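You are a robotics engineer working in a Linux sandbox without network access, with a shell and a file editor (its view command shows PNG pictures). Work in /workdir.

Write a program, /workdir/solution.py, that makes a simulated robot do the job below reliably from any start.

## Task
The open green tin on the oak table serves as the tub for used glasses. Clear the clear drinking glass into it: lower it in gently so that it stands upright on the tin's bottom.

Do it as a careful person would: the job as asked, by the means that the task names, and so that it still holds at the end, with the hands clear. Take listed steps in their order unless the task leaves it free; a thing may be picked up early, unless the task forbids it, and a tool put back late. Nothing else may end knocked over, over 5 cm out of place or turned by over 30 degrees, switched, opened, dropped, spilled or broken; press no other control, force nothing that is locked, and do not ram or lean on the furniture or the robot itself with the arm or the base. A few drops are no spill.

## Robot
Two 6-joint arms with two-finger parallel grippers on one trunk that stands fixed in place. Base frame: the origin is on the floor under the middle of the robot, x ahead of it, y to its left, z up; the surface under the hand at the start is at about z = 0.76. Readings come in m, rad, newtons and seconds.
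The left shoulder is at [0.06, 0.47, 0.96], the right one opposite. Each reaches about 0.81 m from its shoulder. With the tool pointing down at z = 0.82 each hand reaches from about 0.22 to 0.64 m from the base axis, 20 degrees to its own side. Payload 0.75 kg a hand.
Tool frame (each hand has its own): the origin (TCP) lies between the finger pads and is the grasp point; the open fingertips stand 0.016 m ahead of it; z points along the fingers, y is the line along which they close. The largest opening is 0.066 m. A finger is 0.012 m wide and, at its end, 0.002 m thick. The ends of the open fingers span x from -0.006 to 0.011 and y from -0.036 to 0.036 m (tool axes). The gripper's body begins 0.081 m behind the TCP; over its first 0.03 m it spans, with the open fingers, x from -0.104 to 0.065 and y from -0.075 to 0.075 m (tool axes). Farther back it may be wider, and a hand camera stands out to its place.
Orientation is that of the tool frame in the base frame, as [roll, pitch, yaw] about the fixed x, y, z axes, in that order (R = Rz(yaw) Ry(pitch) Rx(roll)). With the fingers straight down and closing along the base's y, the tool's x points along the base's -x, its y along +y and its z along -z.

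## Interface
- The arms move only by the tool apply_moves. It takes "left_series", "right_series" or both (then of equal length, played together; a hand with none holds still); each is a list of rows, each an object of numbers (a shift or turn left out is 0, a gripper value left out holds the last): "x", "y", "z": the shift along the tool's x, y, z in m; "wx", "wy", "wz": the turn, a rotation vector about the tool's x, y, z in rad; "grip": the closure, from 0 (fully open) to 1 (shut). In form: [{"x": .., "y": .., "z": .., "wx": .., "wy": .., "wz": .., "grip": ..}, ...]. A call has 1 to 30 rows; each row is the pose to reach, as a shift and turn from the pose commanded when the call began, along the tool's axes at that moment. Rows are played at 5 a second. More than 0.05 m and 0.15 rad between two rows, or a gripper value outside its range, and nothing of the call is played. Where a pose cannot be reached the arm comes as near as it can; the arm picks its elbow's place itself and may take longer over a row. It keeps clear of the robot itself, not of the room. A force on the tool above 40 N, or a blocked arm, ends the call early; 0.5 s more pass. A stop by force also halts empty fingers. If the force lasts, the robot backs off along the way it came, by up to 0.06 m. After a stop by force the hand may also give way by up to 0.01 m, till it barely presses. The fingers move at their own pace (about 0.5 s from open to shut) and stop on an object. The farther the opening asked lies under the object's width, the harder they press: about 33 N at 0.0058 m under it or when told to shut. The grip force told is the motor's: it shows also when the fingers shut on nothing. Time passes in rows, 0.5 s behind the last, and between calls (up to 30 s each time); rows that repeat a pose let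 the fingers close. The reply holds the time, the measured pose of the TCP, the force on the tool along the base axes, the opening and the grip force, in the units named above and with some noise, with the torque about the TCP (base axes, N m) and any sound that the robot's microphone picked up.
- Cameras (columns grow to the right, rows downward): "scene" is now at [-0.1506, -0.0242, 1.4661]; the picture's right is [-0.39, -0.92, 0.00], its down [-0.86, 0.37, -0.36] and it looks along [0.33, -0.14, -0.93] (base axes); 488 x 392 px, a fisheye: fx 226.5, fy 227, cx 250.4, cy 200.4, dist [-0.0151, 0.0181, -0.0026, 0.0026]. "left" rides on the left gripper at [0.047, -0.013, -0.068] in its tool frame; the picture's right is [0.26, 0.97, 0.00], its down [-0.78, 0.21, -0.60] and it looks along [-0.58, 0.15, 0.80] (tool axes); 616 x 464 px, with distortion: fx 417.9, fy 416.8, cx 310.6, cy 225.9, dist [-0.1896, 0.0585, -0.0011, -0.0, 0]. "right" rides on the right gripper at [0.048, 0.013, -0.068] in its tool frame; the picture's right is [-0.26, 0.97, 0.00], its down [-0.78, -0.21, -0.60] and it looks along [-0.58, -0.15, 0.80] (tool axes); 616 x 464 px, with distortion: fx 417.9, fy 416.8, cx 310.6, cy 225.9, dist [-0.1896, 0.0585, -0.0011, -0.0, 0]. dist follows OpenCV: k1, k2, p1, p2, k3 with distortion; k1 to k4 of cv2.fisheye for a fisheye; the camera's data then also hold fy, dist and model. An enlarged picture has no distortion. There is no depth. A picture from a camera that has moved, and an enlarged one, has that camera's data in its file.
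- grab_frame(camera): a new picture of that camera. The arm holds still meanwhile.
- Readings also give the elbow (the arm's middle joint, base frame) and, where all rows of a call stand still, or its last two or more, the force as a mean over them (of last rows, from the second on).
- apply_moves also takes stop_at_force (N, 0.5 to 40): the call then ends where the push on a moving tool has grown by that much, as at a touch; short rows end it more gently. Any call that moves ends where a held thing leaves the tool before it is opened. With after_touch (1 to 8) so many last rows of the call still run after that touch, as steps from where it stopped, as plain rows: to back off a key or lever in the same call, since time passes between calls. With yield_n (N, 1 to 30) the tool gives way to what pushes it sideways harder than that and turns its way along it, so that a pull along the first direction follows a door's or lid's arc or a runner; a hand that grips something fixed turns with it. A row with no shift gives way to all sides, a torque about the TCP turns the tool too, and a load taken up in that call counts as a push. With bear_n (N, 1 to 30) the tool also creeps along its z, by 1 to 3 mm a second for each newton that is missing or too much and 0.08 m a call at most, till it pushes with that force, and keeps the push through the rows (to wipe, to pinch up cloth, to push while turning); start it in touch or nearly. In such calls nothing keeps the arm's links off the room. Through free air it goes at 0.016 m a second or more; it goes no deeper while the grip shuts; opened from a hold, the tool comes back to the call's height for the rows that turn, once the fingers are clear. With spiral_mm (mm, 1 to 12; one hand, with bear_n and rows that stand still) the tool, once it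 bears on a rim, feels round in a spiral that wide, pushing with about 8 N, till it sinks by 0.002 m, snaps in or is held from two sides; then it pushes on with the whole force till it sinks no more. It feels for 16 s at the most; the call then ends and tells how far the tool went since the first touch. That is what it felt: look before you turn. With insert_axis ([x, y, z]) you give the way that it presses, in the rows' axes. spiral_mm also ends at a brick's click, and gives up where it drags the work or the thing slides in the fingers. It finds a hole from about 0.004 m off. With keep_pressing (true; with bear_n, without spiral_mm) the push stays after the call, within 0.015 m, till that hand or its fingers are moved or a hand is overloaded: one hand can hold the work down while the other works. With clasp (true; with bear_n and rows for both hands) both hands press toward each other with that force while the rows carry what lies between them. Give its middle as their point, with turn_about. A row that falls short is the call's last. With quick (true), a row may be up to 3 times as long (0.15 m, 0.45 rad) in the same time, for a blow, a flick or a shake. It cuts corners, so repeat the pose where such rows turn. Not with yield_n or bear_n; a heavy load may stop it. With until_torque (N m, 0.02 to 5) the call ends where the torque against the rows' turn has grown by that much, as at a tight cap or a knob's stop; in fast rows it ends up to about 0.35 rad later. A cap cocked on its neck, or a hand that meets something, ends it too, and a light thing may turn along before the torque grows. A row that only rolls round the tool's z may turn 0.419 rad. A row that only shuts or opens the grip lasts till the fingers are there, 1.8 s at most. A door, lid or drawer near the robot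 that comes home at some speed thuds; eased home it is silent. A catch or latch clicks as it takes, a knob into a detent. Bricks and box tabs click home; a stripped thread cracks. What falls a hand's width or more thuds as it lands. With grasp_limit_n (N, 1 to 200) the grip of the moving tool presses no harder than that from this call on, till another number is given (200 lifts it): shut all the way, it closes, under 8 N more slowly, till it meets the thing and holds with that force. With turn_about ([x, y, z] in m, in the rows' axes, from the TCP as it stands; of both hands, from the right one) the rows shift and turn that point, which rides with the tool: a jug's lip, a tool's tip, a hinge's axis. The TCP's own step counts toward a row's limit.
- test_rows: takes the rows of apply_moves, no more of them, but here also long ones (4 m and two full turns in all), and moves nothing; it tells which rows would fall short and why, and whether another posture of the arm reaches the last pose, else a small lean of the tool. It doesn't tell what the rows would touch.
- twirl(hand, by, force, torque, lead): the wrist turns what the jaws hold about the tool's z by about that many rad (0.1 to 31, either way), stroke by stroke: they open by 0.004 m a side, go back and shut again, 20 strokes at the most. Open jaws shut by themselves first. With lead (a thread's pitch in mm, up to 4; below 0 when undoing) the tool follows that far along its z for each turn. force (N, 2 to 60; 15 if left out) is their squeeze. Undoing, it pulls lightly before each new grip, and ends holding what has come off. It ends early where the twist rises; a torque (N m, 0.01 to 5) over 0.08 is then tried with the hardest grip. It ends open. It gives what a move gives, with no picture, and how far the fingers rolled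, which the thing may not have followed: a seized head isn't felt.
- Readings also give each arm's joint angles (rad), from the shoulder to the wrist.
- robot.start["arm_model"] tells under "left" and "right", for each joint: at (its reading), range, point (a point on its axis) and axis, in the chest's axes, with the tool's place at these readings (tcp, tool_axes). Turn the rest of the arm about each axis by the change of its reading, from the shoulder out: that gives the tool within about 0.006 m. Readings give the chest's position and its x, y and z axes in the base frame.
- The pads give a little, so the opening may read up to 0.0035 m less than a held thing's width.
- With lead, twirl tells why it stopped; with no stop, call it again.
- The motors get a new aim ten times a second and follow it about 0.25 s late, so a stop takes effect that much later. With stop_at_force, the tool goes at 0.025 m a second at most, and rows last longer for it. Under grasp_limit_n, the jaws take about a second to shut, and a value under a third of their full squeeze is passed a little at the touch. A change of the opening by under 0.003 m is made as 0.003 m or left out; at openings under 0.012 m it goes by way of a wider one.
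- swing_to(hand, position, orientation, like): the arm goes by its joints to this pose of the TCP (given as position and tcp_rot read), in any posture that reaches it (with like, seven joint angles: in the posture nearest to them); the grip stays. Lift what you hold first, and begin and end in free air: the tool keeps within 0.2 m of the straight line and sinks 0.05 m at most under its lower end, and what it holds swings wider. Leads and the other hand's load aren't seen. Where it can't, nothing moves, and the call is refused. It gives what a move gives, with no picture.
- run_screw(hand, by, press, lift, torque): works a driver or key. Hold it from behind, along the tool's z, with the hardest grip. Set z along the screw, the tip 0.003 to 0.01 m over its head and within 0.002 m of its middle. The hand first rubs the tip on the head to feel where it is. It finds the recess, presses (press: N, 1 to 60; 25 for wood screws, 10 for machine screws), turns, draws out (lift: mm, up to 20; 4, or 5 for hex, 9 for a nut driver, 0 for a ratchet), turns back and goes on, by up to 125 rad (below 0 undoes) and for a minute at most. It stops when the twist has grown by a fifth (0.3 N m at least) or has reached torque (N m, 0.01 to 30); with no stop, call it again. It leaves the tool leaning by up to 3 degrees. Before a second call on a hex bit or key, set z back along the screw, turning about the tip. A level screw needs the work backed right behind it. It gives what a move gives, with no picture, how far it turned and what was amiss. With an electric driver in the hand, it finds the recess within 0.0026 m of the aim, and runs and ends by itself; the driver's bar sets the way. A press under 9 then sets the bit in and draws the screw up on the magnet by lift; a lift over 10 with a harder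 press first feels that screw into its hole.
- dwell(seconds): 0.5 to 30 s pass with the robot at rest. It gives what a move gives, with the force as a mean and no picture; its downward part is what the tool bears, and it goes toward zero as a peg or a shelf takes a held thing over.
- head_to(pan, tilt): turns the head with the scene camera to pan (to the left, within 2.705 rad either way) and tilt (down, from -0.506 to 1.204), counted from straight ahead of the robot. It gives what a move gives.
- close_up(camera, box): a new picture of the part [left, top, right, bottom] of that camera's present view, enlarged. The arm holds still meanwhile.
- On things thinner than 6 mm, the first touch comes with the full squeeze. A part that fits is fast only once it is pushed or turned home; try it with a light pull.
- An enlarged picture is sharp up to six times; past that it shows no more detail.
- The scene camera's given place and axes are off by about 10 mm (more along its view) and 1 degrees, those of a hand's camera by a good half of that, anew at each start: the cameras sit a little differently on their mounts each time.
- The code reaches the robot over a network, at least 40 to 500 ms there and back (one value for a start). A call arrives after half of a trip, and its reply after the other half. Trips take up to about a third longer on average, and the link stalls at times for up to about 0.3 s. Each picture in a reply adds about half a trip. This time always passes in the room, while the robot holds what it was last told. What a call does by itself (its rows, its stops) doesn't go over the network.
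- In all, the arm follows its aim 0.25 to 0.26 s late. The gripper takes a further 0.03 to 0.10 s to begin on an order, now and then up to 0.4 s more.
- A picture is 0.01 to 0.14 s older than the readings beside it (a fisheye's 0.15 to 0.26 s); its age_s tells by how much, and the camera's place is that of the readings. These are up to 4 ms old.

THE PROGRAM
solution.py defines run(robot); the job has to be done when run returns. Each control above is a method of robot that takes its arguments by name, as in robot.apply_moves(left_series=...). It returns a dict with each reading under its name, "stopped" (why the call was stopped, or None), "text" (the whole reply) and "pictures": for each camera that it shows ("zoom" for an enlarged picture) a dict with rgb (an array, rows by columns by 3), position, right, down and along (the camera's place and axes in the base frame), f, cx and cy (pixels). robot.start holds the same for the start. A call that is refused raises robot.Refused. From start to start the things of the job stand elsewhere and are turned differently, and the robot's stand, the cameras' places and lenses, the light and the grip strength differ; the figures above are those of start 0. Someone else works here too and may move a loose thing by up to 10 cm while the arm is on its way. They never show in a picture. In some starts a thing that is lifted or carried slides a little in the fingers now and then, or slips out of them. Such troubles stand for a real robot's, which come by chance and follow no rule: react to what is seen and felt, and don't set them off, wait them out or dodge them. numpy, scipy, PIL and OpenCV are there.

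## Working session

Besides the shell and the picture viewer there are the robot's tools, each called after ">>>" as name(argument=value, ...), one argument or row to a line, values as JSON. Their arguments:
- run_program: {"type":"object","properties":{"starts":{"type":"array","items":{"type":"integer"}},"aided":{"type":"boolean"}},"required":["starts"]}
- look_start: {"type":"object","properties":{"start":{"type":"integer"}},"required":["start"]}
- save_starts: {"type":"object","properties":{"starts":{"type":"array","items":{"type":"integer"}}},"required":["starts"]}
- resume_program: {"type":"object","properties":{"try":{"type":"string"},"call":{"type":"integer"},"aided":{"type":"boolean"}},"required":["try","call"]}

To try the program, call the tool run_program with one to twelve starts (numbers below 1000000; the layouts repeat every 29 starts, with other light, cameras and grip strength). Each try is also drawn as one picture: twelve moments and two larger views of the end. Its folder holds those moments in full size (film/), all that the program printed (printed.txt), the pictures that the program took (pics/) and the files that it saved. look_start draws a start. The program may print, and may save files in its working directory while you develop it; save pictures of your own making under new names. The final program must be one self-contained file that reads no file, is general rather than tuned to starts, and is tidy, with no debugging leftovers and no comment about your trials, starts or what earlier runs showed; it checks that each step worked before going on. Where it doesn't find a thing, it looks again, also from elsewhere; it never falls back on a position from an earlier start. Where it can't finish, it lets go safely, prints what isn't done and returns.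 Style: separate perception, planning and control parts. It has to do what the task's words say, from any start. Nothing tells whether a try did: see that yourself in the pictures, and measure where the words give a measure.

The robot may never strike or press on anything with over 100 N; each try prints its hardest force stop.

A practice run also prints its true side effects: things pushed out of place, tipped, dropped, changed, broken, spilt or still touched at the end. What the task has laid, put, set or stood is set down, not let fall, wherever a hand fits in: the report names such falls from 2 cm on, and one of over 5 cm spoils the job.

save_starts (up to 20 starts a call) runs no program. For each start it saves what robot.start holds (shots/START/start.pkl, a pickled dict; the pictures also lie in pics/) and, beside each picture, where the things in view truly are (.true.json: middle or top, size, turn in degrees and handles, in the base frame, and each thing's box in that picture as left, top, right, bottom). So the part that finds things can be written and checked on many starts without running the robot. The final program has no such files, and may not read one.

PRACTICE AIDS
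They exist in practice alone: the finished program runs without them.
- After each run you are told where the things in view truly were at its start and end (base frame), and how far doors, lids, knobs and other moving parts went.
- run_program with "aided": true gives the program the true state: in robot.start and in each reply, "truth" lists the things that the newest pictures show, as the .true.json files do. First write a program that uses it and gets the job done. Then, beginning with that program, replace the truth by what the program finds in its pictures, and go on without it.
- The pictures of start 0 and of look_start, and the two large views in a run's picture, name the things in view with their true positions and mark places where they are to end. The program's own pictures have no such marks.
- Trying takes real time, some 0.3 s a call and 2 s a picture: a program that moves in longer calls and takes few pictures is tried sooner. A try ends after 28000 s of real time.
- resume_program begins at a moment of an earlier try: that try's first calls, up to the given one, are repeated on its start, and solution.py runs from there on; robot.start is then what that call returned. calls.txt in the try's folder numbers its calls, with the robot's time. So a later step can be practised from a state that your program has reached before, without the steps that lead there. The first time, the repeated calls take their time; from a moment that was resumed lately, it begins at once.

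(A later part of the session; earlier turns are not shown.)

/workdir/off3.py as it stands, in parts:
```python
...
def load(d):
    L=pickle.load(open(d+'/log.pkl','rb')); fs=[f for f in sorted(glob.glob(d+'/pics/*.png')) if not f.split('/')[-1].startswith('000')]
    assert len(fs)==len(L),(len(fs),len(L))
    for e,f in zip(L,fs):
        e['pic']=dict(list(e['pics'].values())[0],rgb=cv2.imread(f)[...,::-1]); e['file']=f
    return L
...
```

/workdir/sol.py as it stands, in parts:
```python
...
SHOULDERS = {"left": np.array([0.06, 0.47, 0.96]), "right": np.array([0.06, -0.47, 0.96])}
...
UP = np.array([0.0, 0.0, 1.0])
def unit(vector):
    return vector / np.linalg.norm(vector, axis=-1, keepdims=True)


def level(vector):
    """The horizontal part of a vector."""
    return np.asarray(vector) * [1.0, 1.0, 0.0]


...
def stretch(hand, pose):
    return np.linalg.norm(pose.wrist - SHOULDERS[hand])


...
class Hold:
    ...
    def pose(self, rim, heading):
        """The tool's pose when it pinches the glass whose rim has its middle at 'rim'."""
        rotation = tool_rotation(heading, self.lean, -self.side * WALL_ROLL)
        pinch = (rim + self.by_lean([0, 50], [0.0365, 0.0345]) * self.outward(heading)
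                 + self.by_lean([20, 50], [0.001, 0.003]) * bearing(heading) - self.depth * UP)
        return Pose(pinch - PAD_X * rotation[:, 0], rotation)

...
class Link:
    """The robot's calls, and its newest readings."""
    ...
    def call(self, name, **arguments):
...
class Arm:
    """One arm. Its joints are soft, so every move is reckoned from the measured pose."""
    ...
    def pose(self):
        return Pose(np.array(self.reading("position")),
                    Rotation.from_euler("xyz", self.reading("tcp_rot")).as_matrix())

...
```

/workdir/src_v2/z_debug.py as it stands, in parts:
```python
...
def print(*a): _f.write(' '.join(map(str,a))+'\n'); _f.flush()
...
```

```bash
cd /workdir && cut -c1-170 runs/014_start2/out.txt | head -50; head -80 runs/014_start2/moves.txt | tail -72 | cut -c1-130
```

```text
survey t 7.4 glass [ 716 -125  852] err [11 31  0] tin [687 222 845] err [ 4 33  0] tilt 0
plan right 55.0 -1 [621  53 760] left
  locate [687 205 839] err [ 4 16 -6] skew [ 5.7  1.6 -2. ] off [-3 -5  1] 0.82
align shift [ -1 -17  15] tin err [ 4 16  0]
survey t 14.6 glass [ 715 -142  852] err [10 14  0] tin [687 205 845] err [ 4 16  0] tilt 0
plan right 52.5 -1 [621  44 760] left
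  locate [ 698 -145  852] err [-7 11  0] skew [ 4.8 -2.3 -2.7] off [-2  6  5] 0.74
  locate [ 699 -145  855] err [-6 11  3] skew [ 3.9 -3.9 -2.9] off [-2  5  4] 0.75
 preclose t28.6 gap 0.066 F 3.9 tcp [ 713 -177  850] str 0.567 | glass [ 705 -156  806] tilt 0 foot 0.76 intool [34 18 30]
 closed t30.6 gap 0.0069 F 3.7 tcp [ 713 -177  850] str 0.569 | glass [ 709 -158  807] tilt 2 foot 0.759 intool [31 15 32]
  hold lean 45.0
 lifted t33.7 gap 0.0066 F -10.0 tcp [ 716 -178  886] str 0.574 | glass [ 712 -159  843] tilt 2 foot 0.795 intool [31 16 32]
 over t38.9 gap 0.0066 F 2.9 tcp [622  10 890] str 0.585 | glass [616  28 848] tilt 6 foot 0.796 intool [30 15 32]
 touch left 0.0020 t48.8 gap 0.0066 F 6.5 tcp [624   8 851] str 0.584 | glass [619  25 809] tilt 6 foot 0.758 intool [30 13 32]
 released t53.7 gap 0.0422 F -7.6 tcp [597  -4 897] str 0.562 | glass [621  28 806] tilt 0 foot 0.76 intool [42  5 90]
survey t 61.0 glass [627  41 852] err [ 6 13  0] tin [687 205 845] err [ 4 16  0] tilt 0
plan left 42.5 -1 None left
  locate [624  45 851] err [ 3 17 -1] skew [ 5.4  0.5 -2.6] off [-4 -5  1] 0.85
  locate [626  41 852] err [ 5 13  0] skew [ 5.3 -0.9 -3.4] off [-4 -5  1] 0.88
 preclose t75.1 gap 0.066 F 4.6 tcp [603  15 848] str 0.569 | glass [621  28 806] tilt 0 foot 0.76 intool [30 18 32]
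 closed t76.9 gap 0.0068 F 5.8 tcp [604  14 848] str 0.570 | glass [622  24 808] tilt 3 foot 0.759 intool [26 17 33]
  hold lean 45.0
  STOPPED apply_moves stopped in row 1 (left hand): the force on the tool passed its limit at 40 N (the readings are from after the stop); the commanded pose is now the m
Setback: the left arm does not get to its goal.
  truth {'name': 'tumbler', 'centre': [0.629, 0.024, 0.814], 'size': [0.08, 0.078, 0.092], 'yaw': 55.0, 'tilt': 3, 'foot_top_z': [0.765, 0.863]}
 over t84.0 gap 0.0039 F -16.5 tcp [602  18 864] str 0.573 | glass [630  24 814] tilt 3 foot 0.765 intool [25 21 47]
  STOPPED apply_moves stopped in row 1 (left hand): the force on the tool passed its limit at 40 N (the readings are from after the stop); the commanded pose is now the m
 touch left 0.0115 t92.5 gap 0.0041 F 8.6 tcp [604  19 859] str 0.567 | glass [630  22 808] tilt 3 foot 0.759 intool [27 17 47]
 released t97.5 gap 0.0415 F -8.4 tcp [587  47 905] str 0.545 | glass [631  21 806] tilt 0 foot 0.76 intool [ 36   7 105]
survey t 104.5 glass [637  35 852] err [ 6 14  0] tin [687 205 845] err [ 4 16  0] tilt 0
plan left 47.5 -1 None left
  locate [635  40 851] err [ 4 19 -1] skew [ 5.3  1.  -3. ] off [-4 -5  1] 0.88
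  locate [637  35 851] err [ 6 14 -1] skew [ 5.2 -0.5 -3.9] off [-4 -5  1] 0.88
 preclose t119.7 gap 0.066 F 5.0 tcp [616   8 849] str 0.571 | glass [631  21 806] tilt 0 foot 0.76 intool [33 16 29]
 closed t121.3 gap 0.0073 F 4.6 tcp [616   7 848] str 0.572 | glass [631  18 807] tilt 3 foot 0.759 intool [31 15 30]
  hold lean 50.0
  STOPPED apply_moves stopped in row 4 (left hand): the force on the tool passed its limit at 40 N (the readings are from after the stop); the commanded pose is now the m
  STOPPED apply_moves stopped in row 5 (left hand): the force on the tool passed its limit at 40 N (the readings are from after the stop); the commanded pose is now the m
  STOPPED apply_moves stopped in row 8 (left hand): the force on the tool passed its limit at 40 N (the readings are from after the stop); the commanded pose is now the m
  STOPPED apply_moves stopped in row 9 (left hand): the force on the tool passed its limit at 40 N (the readings are from after the stop); the commanded pose is now the m
  STOPPED apply_moves stopped in row 9 (left hand): the force on the tool passed its limit at 40 N (the readings are from after the stop); the commanded pose is now the m
  STOPPED apply_moves stopped in row 9 (left hand): the force on the tool passed its limit at 40 N (the readings are from after the stop); the commanded pose is now the m
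  STOPPED apply_moves stopped in row 8 (left hand): the force on the tool passed its limit at 40 N (the readings are from after the stop); the commanded pose is now the m
Setback: the left arm does not get to its goal.
  truth {'name': 'tumbler', 'centre': [0.632, 0.022, 0.857], 'size': [0.08, 0.078, 0.092], 'yaw': 48.0, 'tilt': 3, 'foot_top_z': [0.807, 0.906]}
 over t140.9 gap 0.0069 F 0.3 tcp [615   7 898] str 0.589 | glass [632  22 857] tilt 3 foot 0.807 intool [29 20 31]
 touch left -0.0009 t148.4 gap 0.0068 F 8.2 tcp [615   6 848] str 0.571 | glass [633  15 808] tilt 4 foot 0.758 intool [28 16 31]
 released t153.4 gap 0.0423 F -10.7 tcp [594  27 896] str 0.545 | glass [635  15 806] tilt 0 foot 0.76 intool [48 13 87]
survey t 160.7 glass [641  28 852] err [ 6 13  0] tin [687 205 845] err [ 4 16  0] tilt 0
plan left 50.0 1 None left
25.8 right locate str 0.555 cmd r 18 z -24 pos [ 702 -180  891] Fr -28.0 Fz 2.0 |F| 28.1 Fb 4.9 gap 0.066 gf 0.0 
27.2 right locate str 0.557 cmd r -2 z -25 pos [ 701 -181  866] Fr -27.2 Fz 3.1 |F| 27.5 Fb 4.9 gap 0.066 gf 0.0 
28.6 right locate str 0.567 cmd r 11 z -17 pos [ 713 -177  850] Fr -30.5 Fz 2.8 |F| 30.6 Fb 3.9 gap 0.066 gf 0.1 
30.6 right set_opening str 0.569 cmd r 0 z 0 pos [ 713 -177  850] Fr -27.3 Fz 2.7 |F| 27.5 Fb 3.7 gap 0.0069 gf 33.0 
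32.2 right lift str 0.571 cmd r 3 z 39 pos [ 709 -180  850] Fr -2.9 Fz -11.5 |F| 11.9 Fb -11.3 gap 0.0066 gf 33.2 
33.7 right lift str 0.574 cmd r 6 z 40 pos [ 716 -178  886] Fr 20.1 Fz -8.0 |F| 21.7 Fb -10.0 gap 0.0066 gf 33.2 
37.6 right lift str 0.583 cmd r -1 z -1 pos [624   7 924] Fr -35.8 Fz -2.4 |F| 35.9 Fb 2.4 gap 0.0066 gf 32.8 
38.9 right lift str 0.585 cmd r -2 z -35 pos [622  10 890] Fr -30.9 Fz 0.2 |F| 30.9 Fb 2.9 gap 0.0066 gf 32.2 
40.0 right lower_to_touch str 0.585 cmd r -1 z -9 pos [623   9 881] Fr -37.7 Fz -0.7 |F| 37.9 Fb 2.1 gap 0.0066 gf 33.3 
41.0 right lower_to_touch str 0.585 cmd r -0 z -7 pos [624  10 880] Fr 10.2 Fz 3.7 |F| 10.8 Fb 3.0 gap 0.0066 gf 33.0 
42.1 right lower_to_touch str 0.584 cmd r -2 z -7 pos [621  10 871] Fr 9.6 Fz 1.3 |F| 9.8 Fb 0.7 gap 0.0066 gf 33.4 
43.1 right lower_to_touch str 0.584 cmd r 0 z -5 pos [622   8 863] Fr -19.0 Fz 0.9 |F| 19.1 Fb 1.8 gap 0.0066 gf 33.1 
43.9 right lower_to_touch str 0.585 cmd r 2 z -3 pos [623   8 859] Fr -36.1 Fz 1.0 |F| 36.1 Fb 2.4 gap 0.0066 gf 33.2 
44.7 right lower_to_touch str 0.585 cmd r 0 z -3 pos [625  10 860] Fr 10.7 Fz 2.4 |F| 11.0 Fb 2.0 gap 0.0066 gf 33.0 
45.5 right lower_to_touch str 0.584 cmd r -2 z -3 pos [622   9 853] Fr 13.2 Fz 1.1 |F| 13.3 Fb 0.7 gap 0.0066 gf 33.4 
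46.3 right lower_to_touch str 0.584 cmd r 0 z -3 pos [624   8 853] Fr -4.1 Fz 3.2 |F| 5.2 Fb 3.3 gap 0.0066 gf 32.8 
47.1 right lower_to_touch str 0.584 cmd r 0 z -3 pos [624   8 851] Fr -14.1 Fz 4.0 |F| 14.7 Fb 4.3 gap 0.0066 gf 32.8 
48.0 right lower_to_touch str 0.584 cmd r -0 z -3 pos [624   8 851] Fr -7.7 Fz 3.9 |F| 8.7 Fb 4.1 gap 0.0066 gf 32.9 
48.8 right lower_to_touch str 0.584 cmd r -1 z -3 pos [624   8 851] Fr -2.5 Fz 6.4 |F| 7.2 Fb 6.5 gap 0.0066 gf 33.0 
50.1 right set_opening str 0.584 cmd r 0 z 5 pos [621  11 850] Fr -17.0 Fz 3.9 |F| 17.4 Fb 4.3 gap 0.0422 gf 0.0 
52.3 right set_opening str 0.560 cmd r -26 z 53 pos [595  -6 877] Fr 32.1 Fz -5.7 |F| 32.6 Fb -8.3 gap 0.0422 gf 0.1 
53.7 right set_opening str 0.562 cmd r 4 z 25 pos [597  -4 897] Fr 2.8 Fz -7.3 |F| 7.9 Fb -7.6 gap 0.0422 gf 0.1 
55.6 right survey str 0.579 cmd r -0 z 93 pos [596  -2 988] Fr -3.5 Fz -10.0 |F| 10.6 Fb -8.7 gap 0.0422 gf 0.0 
60.0 right survey str 0.395 cmd r -266 z 447 pos [ 278 -474 1104] Fr 9.1 Fz 4.9 |F| 10.4 Fb -5.5 gap 0.0422 gf 0.0 
61.0 right set_opening str 0.395 cmd r 0 z 0 pos [ 276 -475 1104] Fr 2.7 Fz -2.7 |F| 4.1 Fb -3.7 gap 0.066 gf 0.1 
65.5 left pick str 0.553 cmd r 289 z -18 pos [533  88 959] Fr -28.0 Fz -6.0 |F| 28.7 Fb 3.4 gap 0.066 gf 0.1 
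68.1 left locate str 0.584 cmd r 84 z -58 pos [596  48 890] Fr -27.1 Fz 0.1 |F| 27.1 Fb 4.6 gap 0.066 gf 0.0 
70.0 left locate str 0.551 cmd r -8 z 29 pos [587  39 892] Fr 31.2 Fz -4.0 |F| 31.4 Fb -8.2 gap 0.066 gf 0.1 
70.9 left locate str 0.546 cmd r -1 z -3 pos [584  36 890] Fr 30.8 Fz -4.5 |F| 31.1 Fb -8.4 gap 0.066 gf 0.0 
72.3 left locate str 0.556 cmd r 17 z -26 pos [594  24 890] Fr -28.2 Fz 1.5 |F| 28.2 Fb 4.8 gap 0.066 gf 0.1 
73.7 left locate str 0.558 cmd r -1 z -26 pos [595  23 863] Fr -27.0 Fz 3.0 |F| 27.2 Fb 5.0 gap 0.066 gf 0.1 
75.1 left locate str 0.569 cmd r 11 z -16 pos [603  15 848] Fr -31.6 Fz 3.1 |F| 31.8 Fb 4.6 gap 0.066 gf 0.1 
76.9 left set_opening str 0.570 cmd r 0 z 0 pos [604  14 848] Fr -23.6 Fz 4.7 |F| 24.1 Fb 5.8 gap 0.0068 gf 33.1 
78.4 left lift str 0.571 cmd r 2 z 39 pos [597  16 848] Fr -1.9 Fz -11.0 |F| 11.2 Fb -10.9 gap 0.0067 gf 33.3 
79.8 left lift str 0.574 cmd r 7 z 39 pos [600  15 860] Fr 20.8 Fz -18.1 |F| 27.5 Fb -19.7 gap 0.006 gf 33.0 
81.0 left lift str 0.578 cmd r 7 z 29 pos [606  13 875] Fr 28.7 Fz -21.4 |F| 35.8 Fb -24.1 gap 0.0039 gf 33.2 
81.8 left lift str 0.578 cmd r 5 z 14 pos [606  13 877] Fr 2.5 Fz -0.7 |F| 2.6 Fb -0.9 gap 0.0039 gf 33.3 STOP
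82.8 left lift str 0.572 cmd r -4 z 11 pos [599  17 858] Fr 38.8 Fz -7.4 |F| 39.5 Fb -10.3 gap 0.0039 gf 32.6 
84.0 left lift str 0.573 cmd r 7 z 29 pos [602  18 864] Fr 8.7 Fz -15.8 |F| 18.1 Fb -16.5 gap 0.0039 gf 33.0 
85.2 left lower_to_touch str 0.572 cmd r 0 z -4 pos [601  17 862] Fr -30.7 Fz -3.0 |F| 30.9 Fb -0.5 gap 0.0039 gf 33.2 STOP
86.1 left lower_to_touch str 0.569 cmd r 1 z -3 pos [603  16 858] Fr 21.9 Fz 1.1 |F| 21.9 Fb -0.3 gap 0.0039 gf 33.5 
86.9 left lower_to_touch str 0.568 cmd r -2 z -3 pos [603  16 858] Fr 29.0 Fz 0.8 |F| 29.0 Fb -1.0 gap 0.0039 gf 32.8 
87.7 left lower_to_touch str 0.567 cmd r -2 z -3 pos [602  16 858] Fr 32.0 Fz 0.9 |F| 32.0 Fb -1.1 gap 0.0039 gf 32.5 
88.5 left lower_to_touch str 0.567 cmd r -2 z -3 pos [602  16 858] Fr 30.9 Fz 1.3 |F| 30.9 Fb -0.7 gap 0.0039 gf 32.6 
89.3 left lower_to_touch str 0.567 cmd r -1 z -3 pos [601  17 858] Fr 7.1 Fz 1.3 |F| 8.1 Fb 0.8 gap 0.0039 gf 33.2 
90.1 left lower_to_touch str 0.567 cmd r 0 z -3 pos [601  18 858] Fr 5.7 Fz 2.9 |F| 6.9 Fb 2.5 gap 0.0039 gf 32.3 
90.9 left lower_to_touch str 0.567 cmd r 1 z -3 pos [602  18 858] Fr 1.3 Fz 4.4 |F| 5.3 Fb 4.3 gap 0.0039 gf 33.0 
91.7 left lower_to_touch str 0.567 cmd r 1 z -3 pos [602  18 859] Fr -19.1 Fz 5.3 |F| 20.2 Fb 6.6 gap 0.0039 gf 32.7 
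92.5 left lower_to_touch str 0.567 cmd r 0 z -3 pos [604  19 859] Fr 1.6 Fz 8.7 |F| 8.9 Fb 8.6 gap 0.0041 gf 32.5 
93.8 left set_opening str 0.567 cmd r 0 z 5 pos [606  24 854] Fr -8.0 Fz 3.5 |F| 8.8 Fb 4.0 gap 0.0415 gf 0.0 
96.0 left set_opening str 0.545 cmd r -26 z 53 pos [586  46 879] Fr 28.3 Fz -6.5 |F| 29.1 Fb -9.7 gap 0.0415 gf 0.0 
97.5 left set_opening str 0.545 cmd r 1 z 27 pos [587  47 905] Fr 30.8 Fz -3.6 |F| 31.1 Fb -8.4 gap 0.0415 gf 0.1 
99.5 left survey str 0.563 cmd r 1 z 85 pos [585  49 984] Fr -3.0 Fz -8.7 |F| 9.3 Fb -7.4 gap 0.0415 gf 0.1 
103.5 left survey str 0.403 cmd r -301 z 423 pos [ 280  474 1106] Fr 11.8 Fz 7.9 |F| 14.4 Fb -6.0 gap 0.0415 gf 0.1 
104.5 left set_opening str 0.403 cmd r 0 z 0 pos [ 278  475 1105] Fr 6.6 Fz 2.9 |F| 7.4 Fb -4.1 gap 0.066 gf 0.1 
109.2 left pick str 0.547 cmd r 316 z -40 pos [542  86 955] Fr -26.6 Fz -3.2 |F| 26.8 Fb 5.2 gap 0.066 gf 0.0 
111.8 left locate str 0.587 cmd r 88 z -53 pos [608  39 889] Fr -36.8 Fz -2.3 |F| 36.9 Fb 3.4 gap 0.066 gf 0.1 
112.6 left locate str 0.587 cmd r -1 z 0 pos [611  43 889] Fr 0.6 Fz 3.7 |F| 3.8 Fb 3.6 gap 0.066 gf 0.0 
114.7 left locate str 0.548 cmd r -11 z 27 pos [596  34 889] Fr 31.4 Fz -4.7 |F| 31.8 Fb -8.2 gap 0.066 gf 0.1 
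115.5 left locate str 0.543 cmd r 1 z -2 pos [594  30 888] Fr 28.6 Fz -5.4 |F| 29.2 Fb -8.3 gap 0.066 gf 0.0 
116.9 left locate str 0.557 cmd r 19 z -23 pos [608  16 893] Fr -28.5 Fz 0.8 |F| 28.5 Fb 3.6 gap 0.066 gf 0.0 
118.3 left locate str 0.559 cmd r -2 z -29 pos [606  16 864] Fr -28.5 Fz 3.9 |F| 28.8 Fb 5.5 gap 0.066 gf 0.1 
119.7 left locate str 0.571 cmd r 12 z -14 pos [616   8 849] Fr -32.1 Fz 4.1 |F| 32.5 Fb 5.0 gap 0.066 gf 0.1 
121.3 left set_opening str 0.572 cmd r 0 z 0 pos [616   7 848] Fr -10.4 Fz 4.3 |F| 11.2 Fb 4.6 gap 0.0073 gf 33.5 
122.8 left lift str 0.574 cmd r 3 z 41 pos [612  10 848] Fr 10.8 Fz -11.4 |F| 15.8 Fb -11.8 gap 0.0069 gf 33.0 
124.5 left lift str 0.576 cmd r 8 z 42 pos [612   9 855] Fr -6.2 Fz -1.6 |F| 6.5 Fb -1.3 gap 0.0069 gf 33.3 STOP
125.9 left lift str 0.578 cmd r 8 z 35 pos [616   7 863] Fr -11.3 Fz -7.0 |F| 13.3 Fb -6.3 gap 0.0069 gf 33.3 
127.1 left lift str 0.581 cmd r 6 z 27 pos [620   4 876] Fr -1.0 Fz -14.1 |F| 14.1 Fb -14.0 gap 0.0069 gf 33.5 
128.1 left lift str 0.583 cmd r 4 z 14 pos [622   1 887] Fr 2.5 Fz -13.8 |F| 14.1 Fb -14.0 gap 0.0069 gf 32.9 
129.6 left lift str 0.584 cmd r -5 z 89 pos [620   3 888] Fr -8.2 Fz 0.5 |F| 8.2 Fb 1.3 gap 0.0069 gf 33.0 STOP
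131.7 left lift str 0.584 cmd r 2 z 88 pos [613   9 879] Fr -12.0 Fz -0.1 |F| 12.0 Fb 1.1 gap 0.0069 gf 32.7 STOP
134.0 left lift str 0.585 cmd r 6 z 96 pos [612   9 881] Fr -16.6 Fz -2.3 |F| 16.7 Fb -0.5 gap 0.0069 gf 32.8 STOP
```

```bash
cd /workdir && cat kin.py | head -60; grep -n "7[5-9]\.. s\|8[0-4]\.. s" runs/014_start2/calls.txt | head -20; python3 - <<'E'
import pickle,numpy as np
np.set_printoptions(precision=3,suppress=True,linewidth=200)
s=pickle.load(open('/workdir/shots/2/start.pkl','rb'))
for j in s['arm_model']['left']['joints'] if 'joints' in s['arm_model']['left'] else [s['arm_model']['left']]: print(j)
L=pickle.load(open('/workdir/runs/014_start2/log.pkl','rb'))
for e in L:
    st=e['st']
    if 74<st['time_s']<98 and e['name']=='grab_frame': print(st['time_s'],np.array(st['left_joint angles']),st['left_contact_force'],st['left_moment'])
E
```

```text
import numpy as np, pickle
s=pickle.load(open('shots/0/start.pkl','rb'))
for h in ('left','right'):
    m=s['arm_model'][h]; P=np.array(m['point']); t=np.array(m['tcp'])
    print(h,np.linalg.norm(P[3]-P[1]),np.linalg.norm(P[5]-P[3]),np.linalg.norm(t-P[5]),np.linalg.norm(P[5]-P[1]))
    a=P[3]-P[1]; b=P[5]-P[3]
    ang=np.arccos(a@b/np.linalg.norm(a)/np.linalg.norm(b)); print('bend',ang,'joint',m['at'][3])
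import json,os
for i in range(29):
    th={}
    for c in ['scene','left','right']:
        for t in json.load(open(f'shots/{i}/pics/000_{c}.true.json'))['things']: th[t['name']]=t
    g=np.array(th['tumbler']['centre'][:2]);t=np.array(th['games tin']['centre'][:2])
    L=np.array([.06,.47]);R=np.array([.06,-.47])
    print(i,'R: g %.3f t %.3f  L: g %.3f t %.3f  g-t %.3f'%tuple(np.linalg.norm(v) for v in(g-R,t-R,g-L,t-L,g-t)))
65:65 75.1 s apply_moves
66:66 75.2 s grab_frame
67:67 76.9 s apply_moves
68:68 77.0 s grab_frame
69:69 78.4 s apply_moves
70:70 79.8 s apply_moves
71:71 81.0 s apply_moves
72:72 81.8 s apply_moves
73:73 82.8 s apply_moves
74:74 84.0 s apply_moves
75:75 84.1 s grab_frame
76:76 84.2 s grab_frame
151:151 175.3 s apply_moves
152:152 175.4 s grab_frame
153:153 176.9 s apply_moves
154:154 177.0 s grab_frame
155:155 178.4 s apply_moves
156:156 179.9 s apply_moves
157:157 181.2 s apply_moves
158:158 182.2 s apply_moves
{'at': [0.69726, 0.09076, 0.0, 1.40185, 0.00017, 1.66051, 0.69604], 'range': [[-3.05433, 3.05433], [-1.81514, 1.22173], [0.0, 0.0], [0.03491, 3.10669], [-3.05433, 3.05433], [-1.8326, 2.19911], [-3.05433, 3.05433]], 'point': [[0.06, 0.47, -0.048], [0.06, 0.47, 0.0], [0.06, 0.47, 0.0], [0.1263, 0.4145, 0.2934], [0.2791, 0.2864, 0.309], [0.3556, 0.2224, 0.3168], [0.3546, 0.2232, 0.2121]], 'axis': [[0.0, 0.0, -1.0], [0.6422, 0.7666, 0.0], [0.0, 0.0, 0.0], [0.6422, 0.7666, 0.0], [-0.7642, 0.6402, -0.0781], [0.6422, 0.7666, -0.0001], [0.0089, -0.0073, 0.9999]], 'slides': [False, False, False, False, False, False, False], 'tcp': [0.3539, 0.2239, 0.1171], 'tool_axes': [[-1.0, 0.0004, 0.0081], [0.0004, 1.0, 0.0073], [-0.0081, 0.0073, -0.9999]]}
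75.1 [ 0.646  0.983  0.     0.894  0.382  0.51  -0.494] [-25.2, 19.1, 3.1] [-0.21, -0.27, 0.11]
76.9 [ 0.648  0.988  0.     0.883  0.367  0.518 -0.469] [-18.2, 15.1, 4.7] [-0.01, 0.22, 0.01]
84.0 [ 0.646  0.967  0.     0.85   0.309  0.602 -0.408] [7.8, -4.1, -15.8] [-0.29, -0.11, 0.11]
84.0 [ 0.646  0.967  0.     0.85   0.309  0.602 -0.408] [7.8, -4.1, -15.8] [-0.29, -0.11, 0.11]
92.5 [ 0.639  0.955  0.     0.913  0.391  0.515 -0.503] [0.7, -1.8, 8.7] [0.44, 0.61, -0.06]
97.5 [ 0.62   0.771  0.     1.096  0.387  0.539 -0.518] [25.9, -16.8, -3.6] [0.13, 0.41, -0.1]
```

```bash
cd /workdir && cat > exp2.py <<'E'

import pickle
np.set_printoptions(precision=3,suppress=True,linewidth=200)
def torques(r,hand,model):
    m=model[hand]; q=np.array(r[hand+'_joint angles'])-np.array(m['at']); R=np.eye(3); t=np.zeros(3); out=[]
    F=np.array(r[hand+'_contact_force']); M=np.array(r[hand+'_moment']); p=np.array(r[hand+'_position'])-[0,0,0.96]
    for a,pt,dq in zip(np.array(m['axis']),np.array(m['point']),q):
        if not a.any(): continue
        a=R@a; pt=R@pt+t
        out.append(a@(np.cross(p-pt,F)+M))
        D=Rotation.from_rotvec(a*dq).as_matrix(); R=D@R; t=D@(t-pt)+pt
    return np.array(out)
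MODEL=MODELTXT
def run(robot):
    link=Link(robot); hand=HAND; arm=Arm(link,hand); f=open('out.txt','w')
    def rep(tag,r):
        g=[t for t in robot.grab_frame(camera=hand).get('truth',[]) if t['name']=='tumbler']
        print(tag,np.round(arm.pose.position*1000),'s %.4f'%stretch(hand,arm.pose),'q',np.array(r[hand+'_joint angles'])[[0,1,3,4,5,6]],'tau',torques(r,hand,MODEL).round(1),'F %.0f Fb %.0f'%(np.linalg.norm(r[hand+'_contact_force']),arm.bearing_down),r[hand+'_finger_gap'],g[0]['centre'] if g else '','STOP' if r.get('stopped') else '',file=f,flush=True)
    def go(dr,dz,n=1):
        p=arm.pose; d=p.rotation.T@(dr*unit(level(p.wrist-SHOULDERS[hand]))+dz*UP)
        r=link.call('apply_moves',**{hand+'_series':[dict(zip('xyz',map(float,d*(i+1)/n))) for i in range(n)]}); rep(f'{dr*1000:.0f},{dz*1000:.0f}/{n}',r)
    rep('start',link.call('dwell',seconds=0.5))
    for a in SEQ: go(*a)
E
cat > mkexp.sh <<'E'
#!/bin/bash
# mkexp.sh hand seq
python3 - "$1" "$2" <<'P'
import sys,pickle
m=pickle.load(open('/workdir/shots/2/start.pkl','rb'))['arm_model']
s=open('/workdir/sol.py').read()+open('/workdir/exp2.py').read().replace('MODELTXT',repr(m)).replace('HAND;',repr(sys.argv[1])+';').replace('in SEQ','in '+sys.argv[2])
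open('/workdir/solution.py','w').write(s)
P
E
chmod +x mkexp.sh; ./mkexp.sh left "[(0,0.01)]*16"
```

```text
(no output)
```

>>> resume_program(
  try="014_start2",
  call=67,
  aided=true,
)

```text
start 2: the program ran to its end; ended at 94 s after 34 calls; force stops 0; side effects: none; picture: runs/015_start2/film.png
truly, at the start (base frame, m): tumbler middle [0.705, -0.156, 0.806], turned 67.0 degrees; games tin middle [0.683, 0.189, 0.802], turned 144.0 degrees
truly, at the end (base frame, m): tumbler middle [0.596, 0.014, 0.806], turned 54.0 degrees; games tin middle [0.683, 0.189, 0.802], turned 144.0 degrees; right table drawer middle [0.76, -0.25, 0.65], slid to 0.0 (shut 0.0, open 0.33)
truly, parts that move: right table drawer slides from 0 (shut) to 330 (open) mm: 0 at the start, 0 to 0 on the way, 0 at the end
```

```bash
cd /workdir && d=$(ls -dt runs/* | head -1); echo $d; cat $d/out.txt
```

```text
runs/015_start2
start [604.  14. 848.] s 0.5704 q [ 0.648  0.988  0.881  0.367  0.518 -0.469] tau [ 0.  -0.2  3.4 -0.1  2.7  0.1] F 22 Fb 5 0.0068 [0.622, 0.024, 0.808] 
0,10/1 [602.  14. 848.] s 0.5705 q [ 0.649  0.988  0.88   0.36   0.524 -0.464] tau [ 0.4  1.8  2.8 -0.2  1.4 -0.1] F 12 Fb -1 0.0067 [0.622, 0.024, 0.808] 
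0,10/1 [601.  14. 848.] s 0.5711 q [ 0.649  0.988  0.874  0.361  0.543 -0.464] tau [ 0.2  3.4  2.8 -0.2  1.  -0. ] F 8 Fb -4 0.0067 [0.621, 0.024, 0.808] 
0,10/1 [599.  15. 848.] s 0.5713 q [ 0.649  0.984  0.873  0.351  0.564 -0.452] tau [-0.2  4.8  3.  -0.2  0.6  0.1] F 7 Fb -7 0.0066 [0.619, 0.026, 0.808] 
0,10/1 [598.  16. 848.] s 0.5720 q [ 0.649  0.983  0.867  0.34   0.586 -0.436] tau [ 0.3  7.6  5.  -0.2  1.5  0.1] F 11 Fb -11 0.0065 [0.617, 0.027, 0.807] 
0,10/1 [596.  18. 852.] s 0.5720 q [ 0.649  0.976  0.864  0.33   0.607 -0.424] tau [ 0.3  8.8  5.5 -0.2  1.5  0.1] F 13 Fb -13 0.0065 [0.616, 0.029, 0.811] 
0,10/1 [597.  17. 870.] s 0.5728 q [ 0.649  0.948  0.859  0.321  0.625 -0.417] tau [ 0.1  6.4  4.2 -0.3  1.2  0. ] F 10 Fb -9 0.008 [0.623, 0.027, 0.814] 
0,10/1 [597.  17. 876.] s 0.5740 q [ 0.648  0.944  0.845  0.311  0.648 -0.403] tau [-0.1  8.4  5.5 -0.4  1.6  0. ] F 12 Fb -12 0.0021 [0.617, 0.026, 0.81] 
0,10/1 [597.  16. 888.] s 0.5754 q [ 0.649  0.932  0.833  0.302  0.67  -0.393] tau [-0.3  5.8  3.6 -0.4  0.9  0. ] F 9 Fb -8 0.0 [0.598, 0.012, 0.81] 
0,10/1 [597.  16. 894.] s 0.5756 q [ 0.649  0.923  0.829  0.298  0.674 -0.391] tau [ 0.7  2.3  4.3 -0.2  2.7  0. ] F 19 Fb 0 0.0 [0.596, 0.014, 0.806] STOP
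0,10/1 [596.  17. 895.] s 0.5762 q [ 0.649  0.923  0.82   0.293  0.696 -0.384] tau [ 0.9  4.7  5.7 -0.2  3.2  0. ] F 20 Fb -3 0.0 [0.596, 0.014, 0.806] 
0,10/1 [596.  17. 900.] s 0.5780 q [ 0.649  0.923  0.799  0.284  0.723 -0.372] tau [ 0.4  5.1  5.  -0.3  2.5  0. ] F 15 Fb -4 0.0 [0.596, 0.014, 0.806] 
0,10/1 [595.  18. 902.] s 0.5795 q [ 0.649  0.923  0.787  0.278  0.745 -0.363] tau [ 0.3  6.1  4.8 -0.3  1.9  0. ] F 12 Fb -7 0.0 [0.596, 0.014, 0.806] 
0,10/1 [594.  18. 907.] s 0.5807 q [ 0.649  0.922  0.773  0.271  0.768 -0.354] tau [-0.3  6.6  4.3 -0.4  1.2 -0. ] F 10 Fb -9 0.0 [0.596, 0.014, 0.806] 
0,10/1 [594.  18. 918.] s 0.5824 q [ 0.649  0.913  0.752  0.264  0.794 -0.344] tau [ 0.3  6.6  4.3 -0.3  1.3  0. ] F 10 Fb -9 0.0 [0.596, 0.014, 0.806] 
0,10/1 [595.  18. 928.] s 0.5846 q [ 0.649  0.911  0.724  0.257  0.824 -0.333] tau [ 0.2  6.4  4.2 -0.3  1.3 -0. ] F 10 Fb -9 0.0 [0.596, 0.014, 0.806] 
0,10/1 [595.  18. 937.] s 0.5866 q [ 0.649  0.906  0.7    0.25   0.852 -0.323] tau [-0.3  7.3  4.8 -0.4  1.4  0. ] F 11 Fb -10 0.0 [0.596, 0.014, 0.806] 
```

```bash
cd /workdir && ls runs/015_start2/pics | head -30; python3 - <<'E'
import cv2,glob,numpy as np
fs=sorted(glob.glob('/workdir/runs/015_start2/pics/*left.png'))
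ims=[cv2.imread(fs[i]) for i in (0,4,5,6,7,8)]
cv2.imwrite('/workdir/view/a.png',np.vstack([np.hstack(ims[:3]),np.hstack(ims[3:])]))
E
```

```text
083_left.json
083_left.png
085_left.json
085_left.png
087_left.json
087_left.png
089_left.json
089_left.png
091_left.json
091_left.png
094_left.json
094_left.png
096_left.json
096_left.png
098_left.json
098_left.png
100_left.json
100_left.png
102_left.json
102_left.png
105_left.json
105_left.png
107_left.json
107_left.png
109_left.json
109_left.png
111_left.json
111_left.png
113_left.json
113_left.png
```

View /workdir/view/a.png

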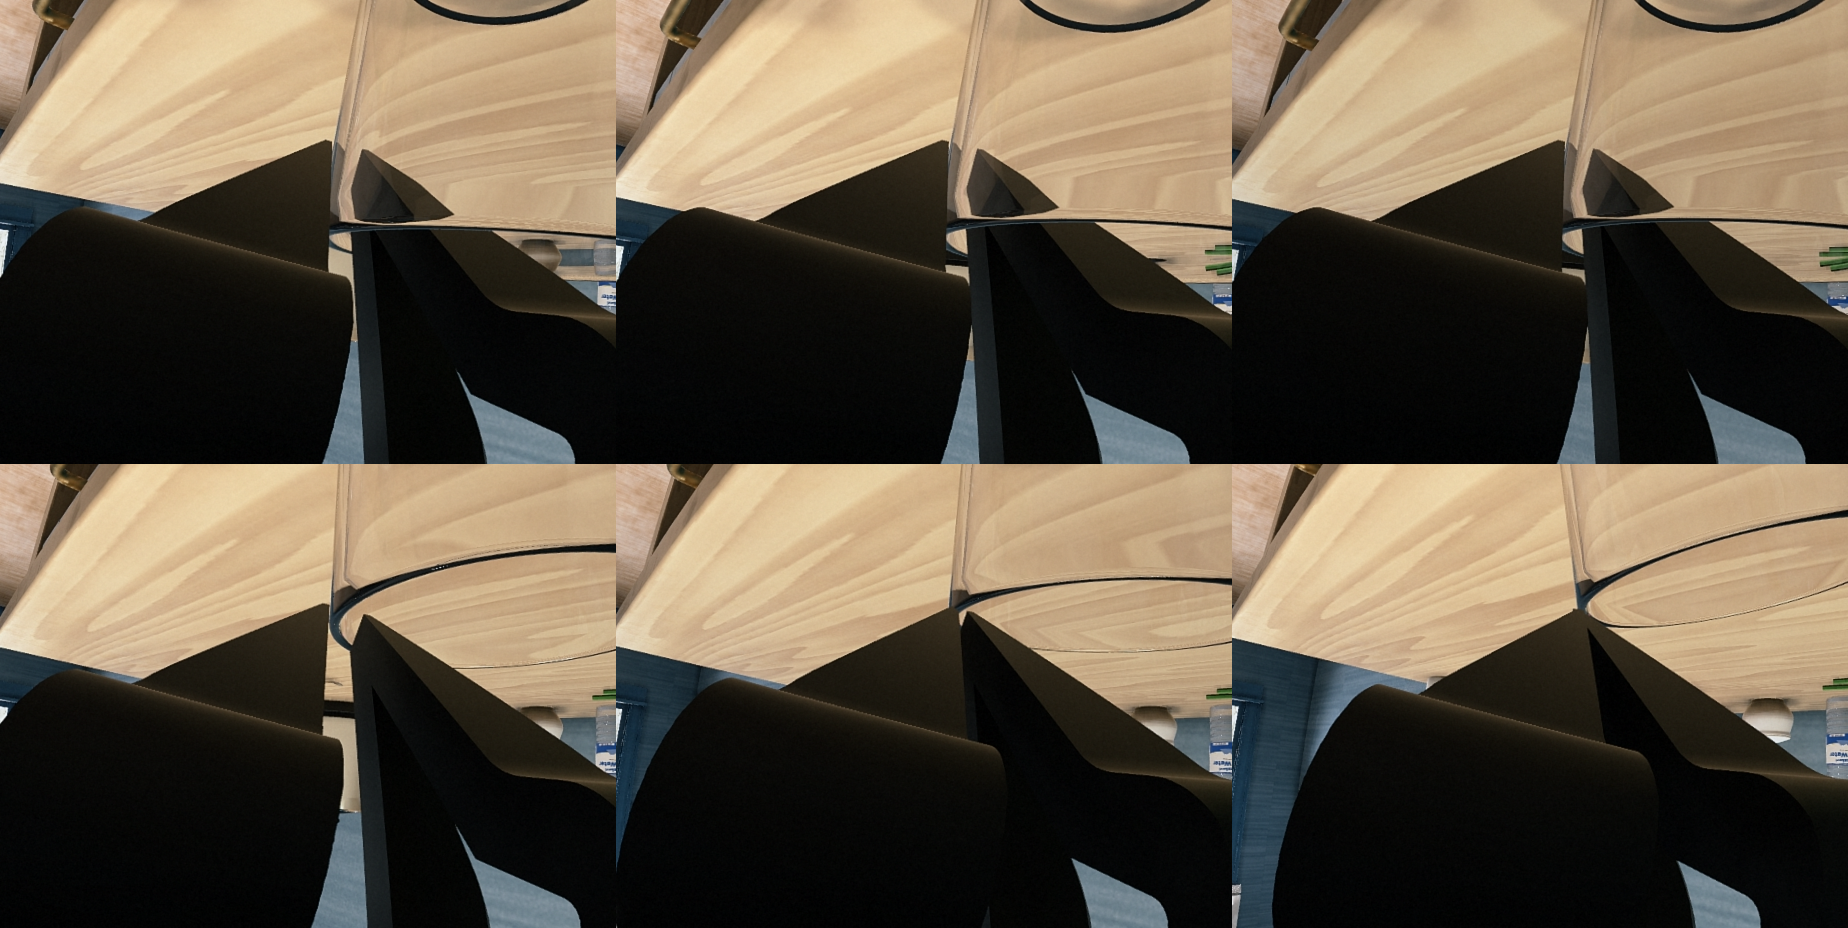

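```bash
cd /workdir && grep -n " 12[0-3]\.. s" runs/014_start2/calls.txt; grep -n " 8[2-4]\.. s" runs/014_start15/calls.txt; ./mkexp.sh left "[(0,0.01)]*14+[(-0.003,0)]*8+[(0,-0.01)]*8"
```

```text
109:109 121.3 s apply_moves
110:110 121.4 s grab_frame
111:111 122.8 s apply_moves
69:69 83.1 s apply_moves
70:70 83.3 s grab_frame
71:71 84.8 s apply_moves
```

>>> resume_program(
  try="014_start2",
  call=109,
  aided=true,
)

```text
start 2: the program ran to its end; ended at 153 s after 62 calls; force stops 5, the hardest at 40 N; side effects: none; picture: runs/016_start2/film.png
truly, at the start (base frame, m): tumbler middle [0.705, -0.156, 0.806], turned 67.0 degrees; games tin middle [0.683, 0.189, 0.802], turned 144.0 degrees
truly, at the end (base frame, m): tumbler middle [0.636, 0.02, 0.806], turned 63.0 degrees; games tin middle [0.683, 0.189, 0.802], turned 144.0 degrees; right table drawer middle [0.76, -0.25, 0.65], slid to 0.0 (shut 0.0, open 0.33)
truly, parts that move: right table drawer slides from 0 (shut) to 330 (open) mm: 0 at the start, 0 to 0 on the way, 0 at the end
```

```bash
cd /workdir && d=$(ls -dt runs/* | head -1); echo $d; cat $d/out.txt
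```

```text
runs/016_start2
start [624.  -4. 866.] s 0.5797 q [ 0.654  1.04   0.785  0.417  0.429 -0.482] tau [ 1.6 -0.7  3.3  0.   2.6  0. ] F 28 Fb 5 0.0 [0.636, 0.02, 0.806] 
0,10/1 [622.  -4. 864.] s 0.5798 q [ 0.654  1.04   0.784  0.407  0.443 -0.466] tau [0.7 1.  1.5 0.  0.9 0. ] F 7 Fb -0 0.0 [0.636, 0.02, 0.806] 
0,10/1 [621.  -3. 862.] s 0.5793 q [ 0.654  1.04   0.784  0.394  0.452 -0.454] tau [-0.9  2.4  0.2 -0.1 -0.8  0. ] F 9 Fb -5 0.0 [0.636, 0.02, 0.806] 
0,10/1 [620.  -2. 862.] s 0.5799 q [ 0.654  1.038  0.782  0.379  0.471 -0.436] tau [-0.2  5.5  3.6 -0.3  1.1  0. ] F 8 Fb -7 0.0 [0.636, 0.02, 0.806] 
0,10/1 [619.  -2. 868.] s 0.5799 q [ 0.654  1.026  0.778  0.365  0.489 -0.421] tau [-0.6  5.8  2.8 -0.2  0.3  0. ] F 10 Fb -9 0.0 [0.636, 0.02, 0.806] 
0,10/1 [618.  -2. 877.] s 0.5806 q [ 0.654  1.014  0.771  0.351  0.51  -0.405] tau [ 0.2  6.7  4.5 -0.3  1.5  0. ] F 10 Fb -9 0.0 [0.636, 0.02, 0.806] 
0,10/1 [618.  -2. 888.] s 0.5816 q [ 0.654  1.     0.764  0.34   0.531 -0.393] tau [ 0.2  6.7  4.5 -0.2  1.5  0.1] F 10 Fb -9 0.0 [0.636, 0.02, 0.806] 
0,10/1 [619.  -2. 898.] s 0.5829 q [ 0.654  0.991  0.749  0.325  0.555 -0.375] tau [-0.1  7.1  4.8 -0.4  1.6 -0. ] F 11 Fb -9 0.0 [0.636, 0.02, 0.806] 
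0,10/1 [618.  -2. 908.] s 0.5838 q [ 0.656  0.979  0.738  0.314  0.574 -0.363] tau [ 0.1  6.7  4.4 -0.3  1.4  0.1] F 10 Fb -9 0.0 [0.636, 0.02, 0.806] 
0,10/1 [618.  -2. 917.] s 0.5846 q [ 0.656  0.969  0.726  0.305  0.597 -0.351] tau [-0.   7.   4.6 -0.3  1.4  0.1] F 10 Fb -9 0.0 [0.636, 0.02, 0.806] 
0,10/1 [618.  -1. 927.] s 0.5859 q [ 0.656  0.96   0.71   0.293  0.62  -0.337] tau [-0.3  6.3  4.3 -0.3  1.4  0. ] F 10 Fb -8 0.0 [0.636, 0.02, 0.806] 
0,10/1 [618.  -1. 937.] s 0.5878 q [ 0.656  0.956  0.682  0.281  0.649 -0.321] tau [ 0.1  6.1  4.1 -0.3  1.3  0. ] F 9 Fb -8 0.0 [0.636, 0.02, 0.806] 
0,10/1 [618.  -2. 947.] s 0.5898 q [ 0.656  0.955  0.653  0.271  0.679 -0.309] tau [-0.7  7.1  4.6 -0.4  1.4  0. ] F 11 Fb -10 0.0 [0.636, 0.02, 0.806] 
0,10/1 [618.  -2. 957.] s 0.5917 q [ 0.656  0.953  0.623  0.26   0.71  -0.295] tau [-0.2  6.8  4.4 -0.3  1.5  0. ] F 10 Fb -9 0.0 [0.636, 0.02, 0.806] 
0,10/1 [618.  -2. 970.] s 0.5943 q [ 0.656  0.955  0.579  0.25   0.749 -0.279] tau [-0.2  6.4  4.4 -0.3  1.6  0. ] F 10 Fb -8 0.0 [0.636, 0.02, 0.806] 
-3,0/1 [617.  -1. 976.] s 0.5933 q [ 0.656  0.935  0.599  0.251  0.742 -0.281] tau [ 1.6  4.1  6.4 -0.1  4.8 -0. ] F 33 Fb 1 0.0 [0.636, 0.02, 0.806] STOP
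-3,0/1 [616.   0. 967.] s 0.5917 q [ 0.656  0.932  0.627  0.255  0.728 -0.286] tau [-1.4 -2.3 -5.1 -0.  -4.1 -0.1] F 30 Fb -3 0.0 [0.636, 0.02, 0.806] 
-3,0/1 [613.   2. 952.] s 0.5887 q [ 0.656  0.93   0.67   0.262  0.714 -0.295] tau [ 1.4  4.1  5.9 -0.1  4.   0. ] F 27 Fb -0 0.0 [0.636, 0.02, 0.806] STOP
-3,0/1 [612.   3. 946.] s 0.5870 q [ 0.656  0.929  0.689  0.264  0.703 -0.298] tau [-1.1 -2.1 -5.2  0.1 -4.  -0. ] F 30 Fb -3 0.0 [0.636, 0.02, 0.806] 
-3,0/1 [609.   5. 933.] s 0.5847 q [ 0.656  0.929  0.724  0.269  0.691 -0.304] tau [ 0.4  3.   4.3 -0.2  2.6  0. ] F 18 Fb -1 0.0 [0.636, 0.02, 0.806] STOP
-3,0/1 [607.   7. 926.] s 0.5830 q [ 0.656  0.927  0.747  0.272  0.681 -0.307] tau [-1.6 -1.8 -5.2 -0.1 -4.  -0.1] F 29 Fb -4 0.0 [0.636, 0.02, 0.806] 
-3,0/1 [605.   8. 915.] s 0.5804 q [ 0.656  0.925  0.777  0.278  0.668 -0.314] tau [-1.5 -0.8 -6.   0.  -4.8 -0.1] F 37 Fb -7 0.0 [0.636, 0.02, 0.806] 
-3,0/1 [602.  11. 913.] s 0.5766 q [ 0.656  0.906  0.819  0.284  0.649 -0.323] tau [-1.6  0.  -5.8  0.  -4.8 -0. ] F 38 Fb -8 0.0 [0.636, 0.02, 0.806] 
0,-10/1 [602.  10. 912.] s 0.5753 q [ 0.656  0.904  0.831  0.293  0.627 -0.335] tau [-1.3 -1.  -5.4  0.  -4.  -0.1] F 31 Fb -5 0.0 [0.636, 0.02, 0.806] 
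0,-10/1 [603.  10. 910.] s 0.5742 q [ 0.656  0.904  0.843  0.304  0.604 -0.346] tau [-0.5 -1.9 -4.8  0.1 -3.1 -0.1] F 24 Fb -2 0.0 [0.636, 0.02, 0.806] 
0,-10/1 [603.  10. 907.] s 0.5723 q [ 0.656  0.904  0.862  0.316  0.578 -0.361] tau [-0.6 -2.9 -4.6  0.1 -2.6 -0.1] F 19 Fb 1 0.0 [0.636, 0.02, 0.806] 
0,-10/1 [604.   9. 907.] s 0.5718 q [ 0.656  0.904  0.869  0.328  0.559 -0.375] tau [-0.9 -4.7 -4.3  0.1 -1.8 -0. ] F 12 Fb 5 0.0 [0.636, 0.02, 0.806] 
0,-10/1 [604.   9. 900.] s 0.5703 q [ 0.656  0.909  0.883  0.34   0.536 -0.389] tau [-0.5 -4.1 -3.5  0.1 -1.3 -0.1] F 9 Fb 5 0.0 [0.636, 0.02, 0.806] 
0,-10/1 [604.   9. 889.] s 0.5688 q [ 0.656  0.922  0.895  0.354  0.513 -0.407] tau [-0.4 -4.6 -4.   0.2 -1.5 -0. ] F 10 Fb 5 0.0 [0.636, 0.02, 0.806] 
0,-10/1 [604.   9. 880.] s 0.5682 q [ 0.656  0.934  0.904  0.37   0.492 -0.424] tau [-0.2 -4.3 -3.5  0.1 -1.2 -0.1] F 9 Fb 5 0.0 [0.636, 0.02, 0.806] 
0,-10/1 [604.   8. 870.] s 0.5677 q [ 0.656  0.949  0.909  0.382  0.475 -0.438] tau [ 0.1 -4.2 -3.5  0.2 -1.2 -0.1] F 9 Fb 5 0.0 [0.636, 0.02, 0.806] 
```

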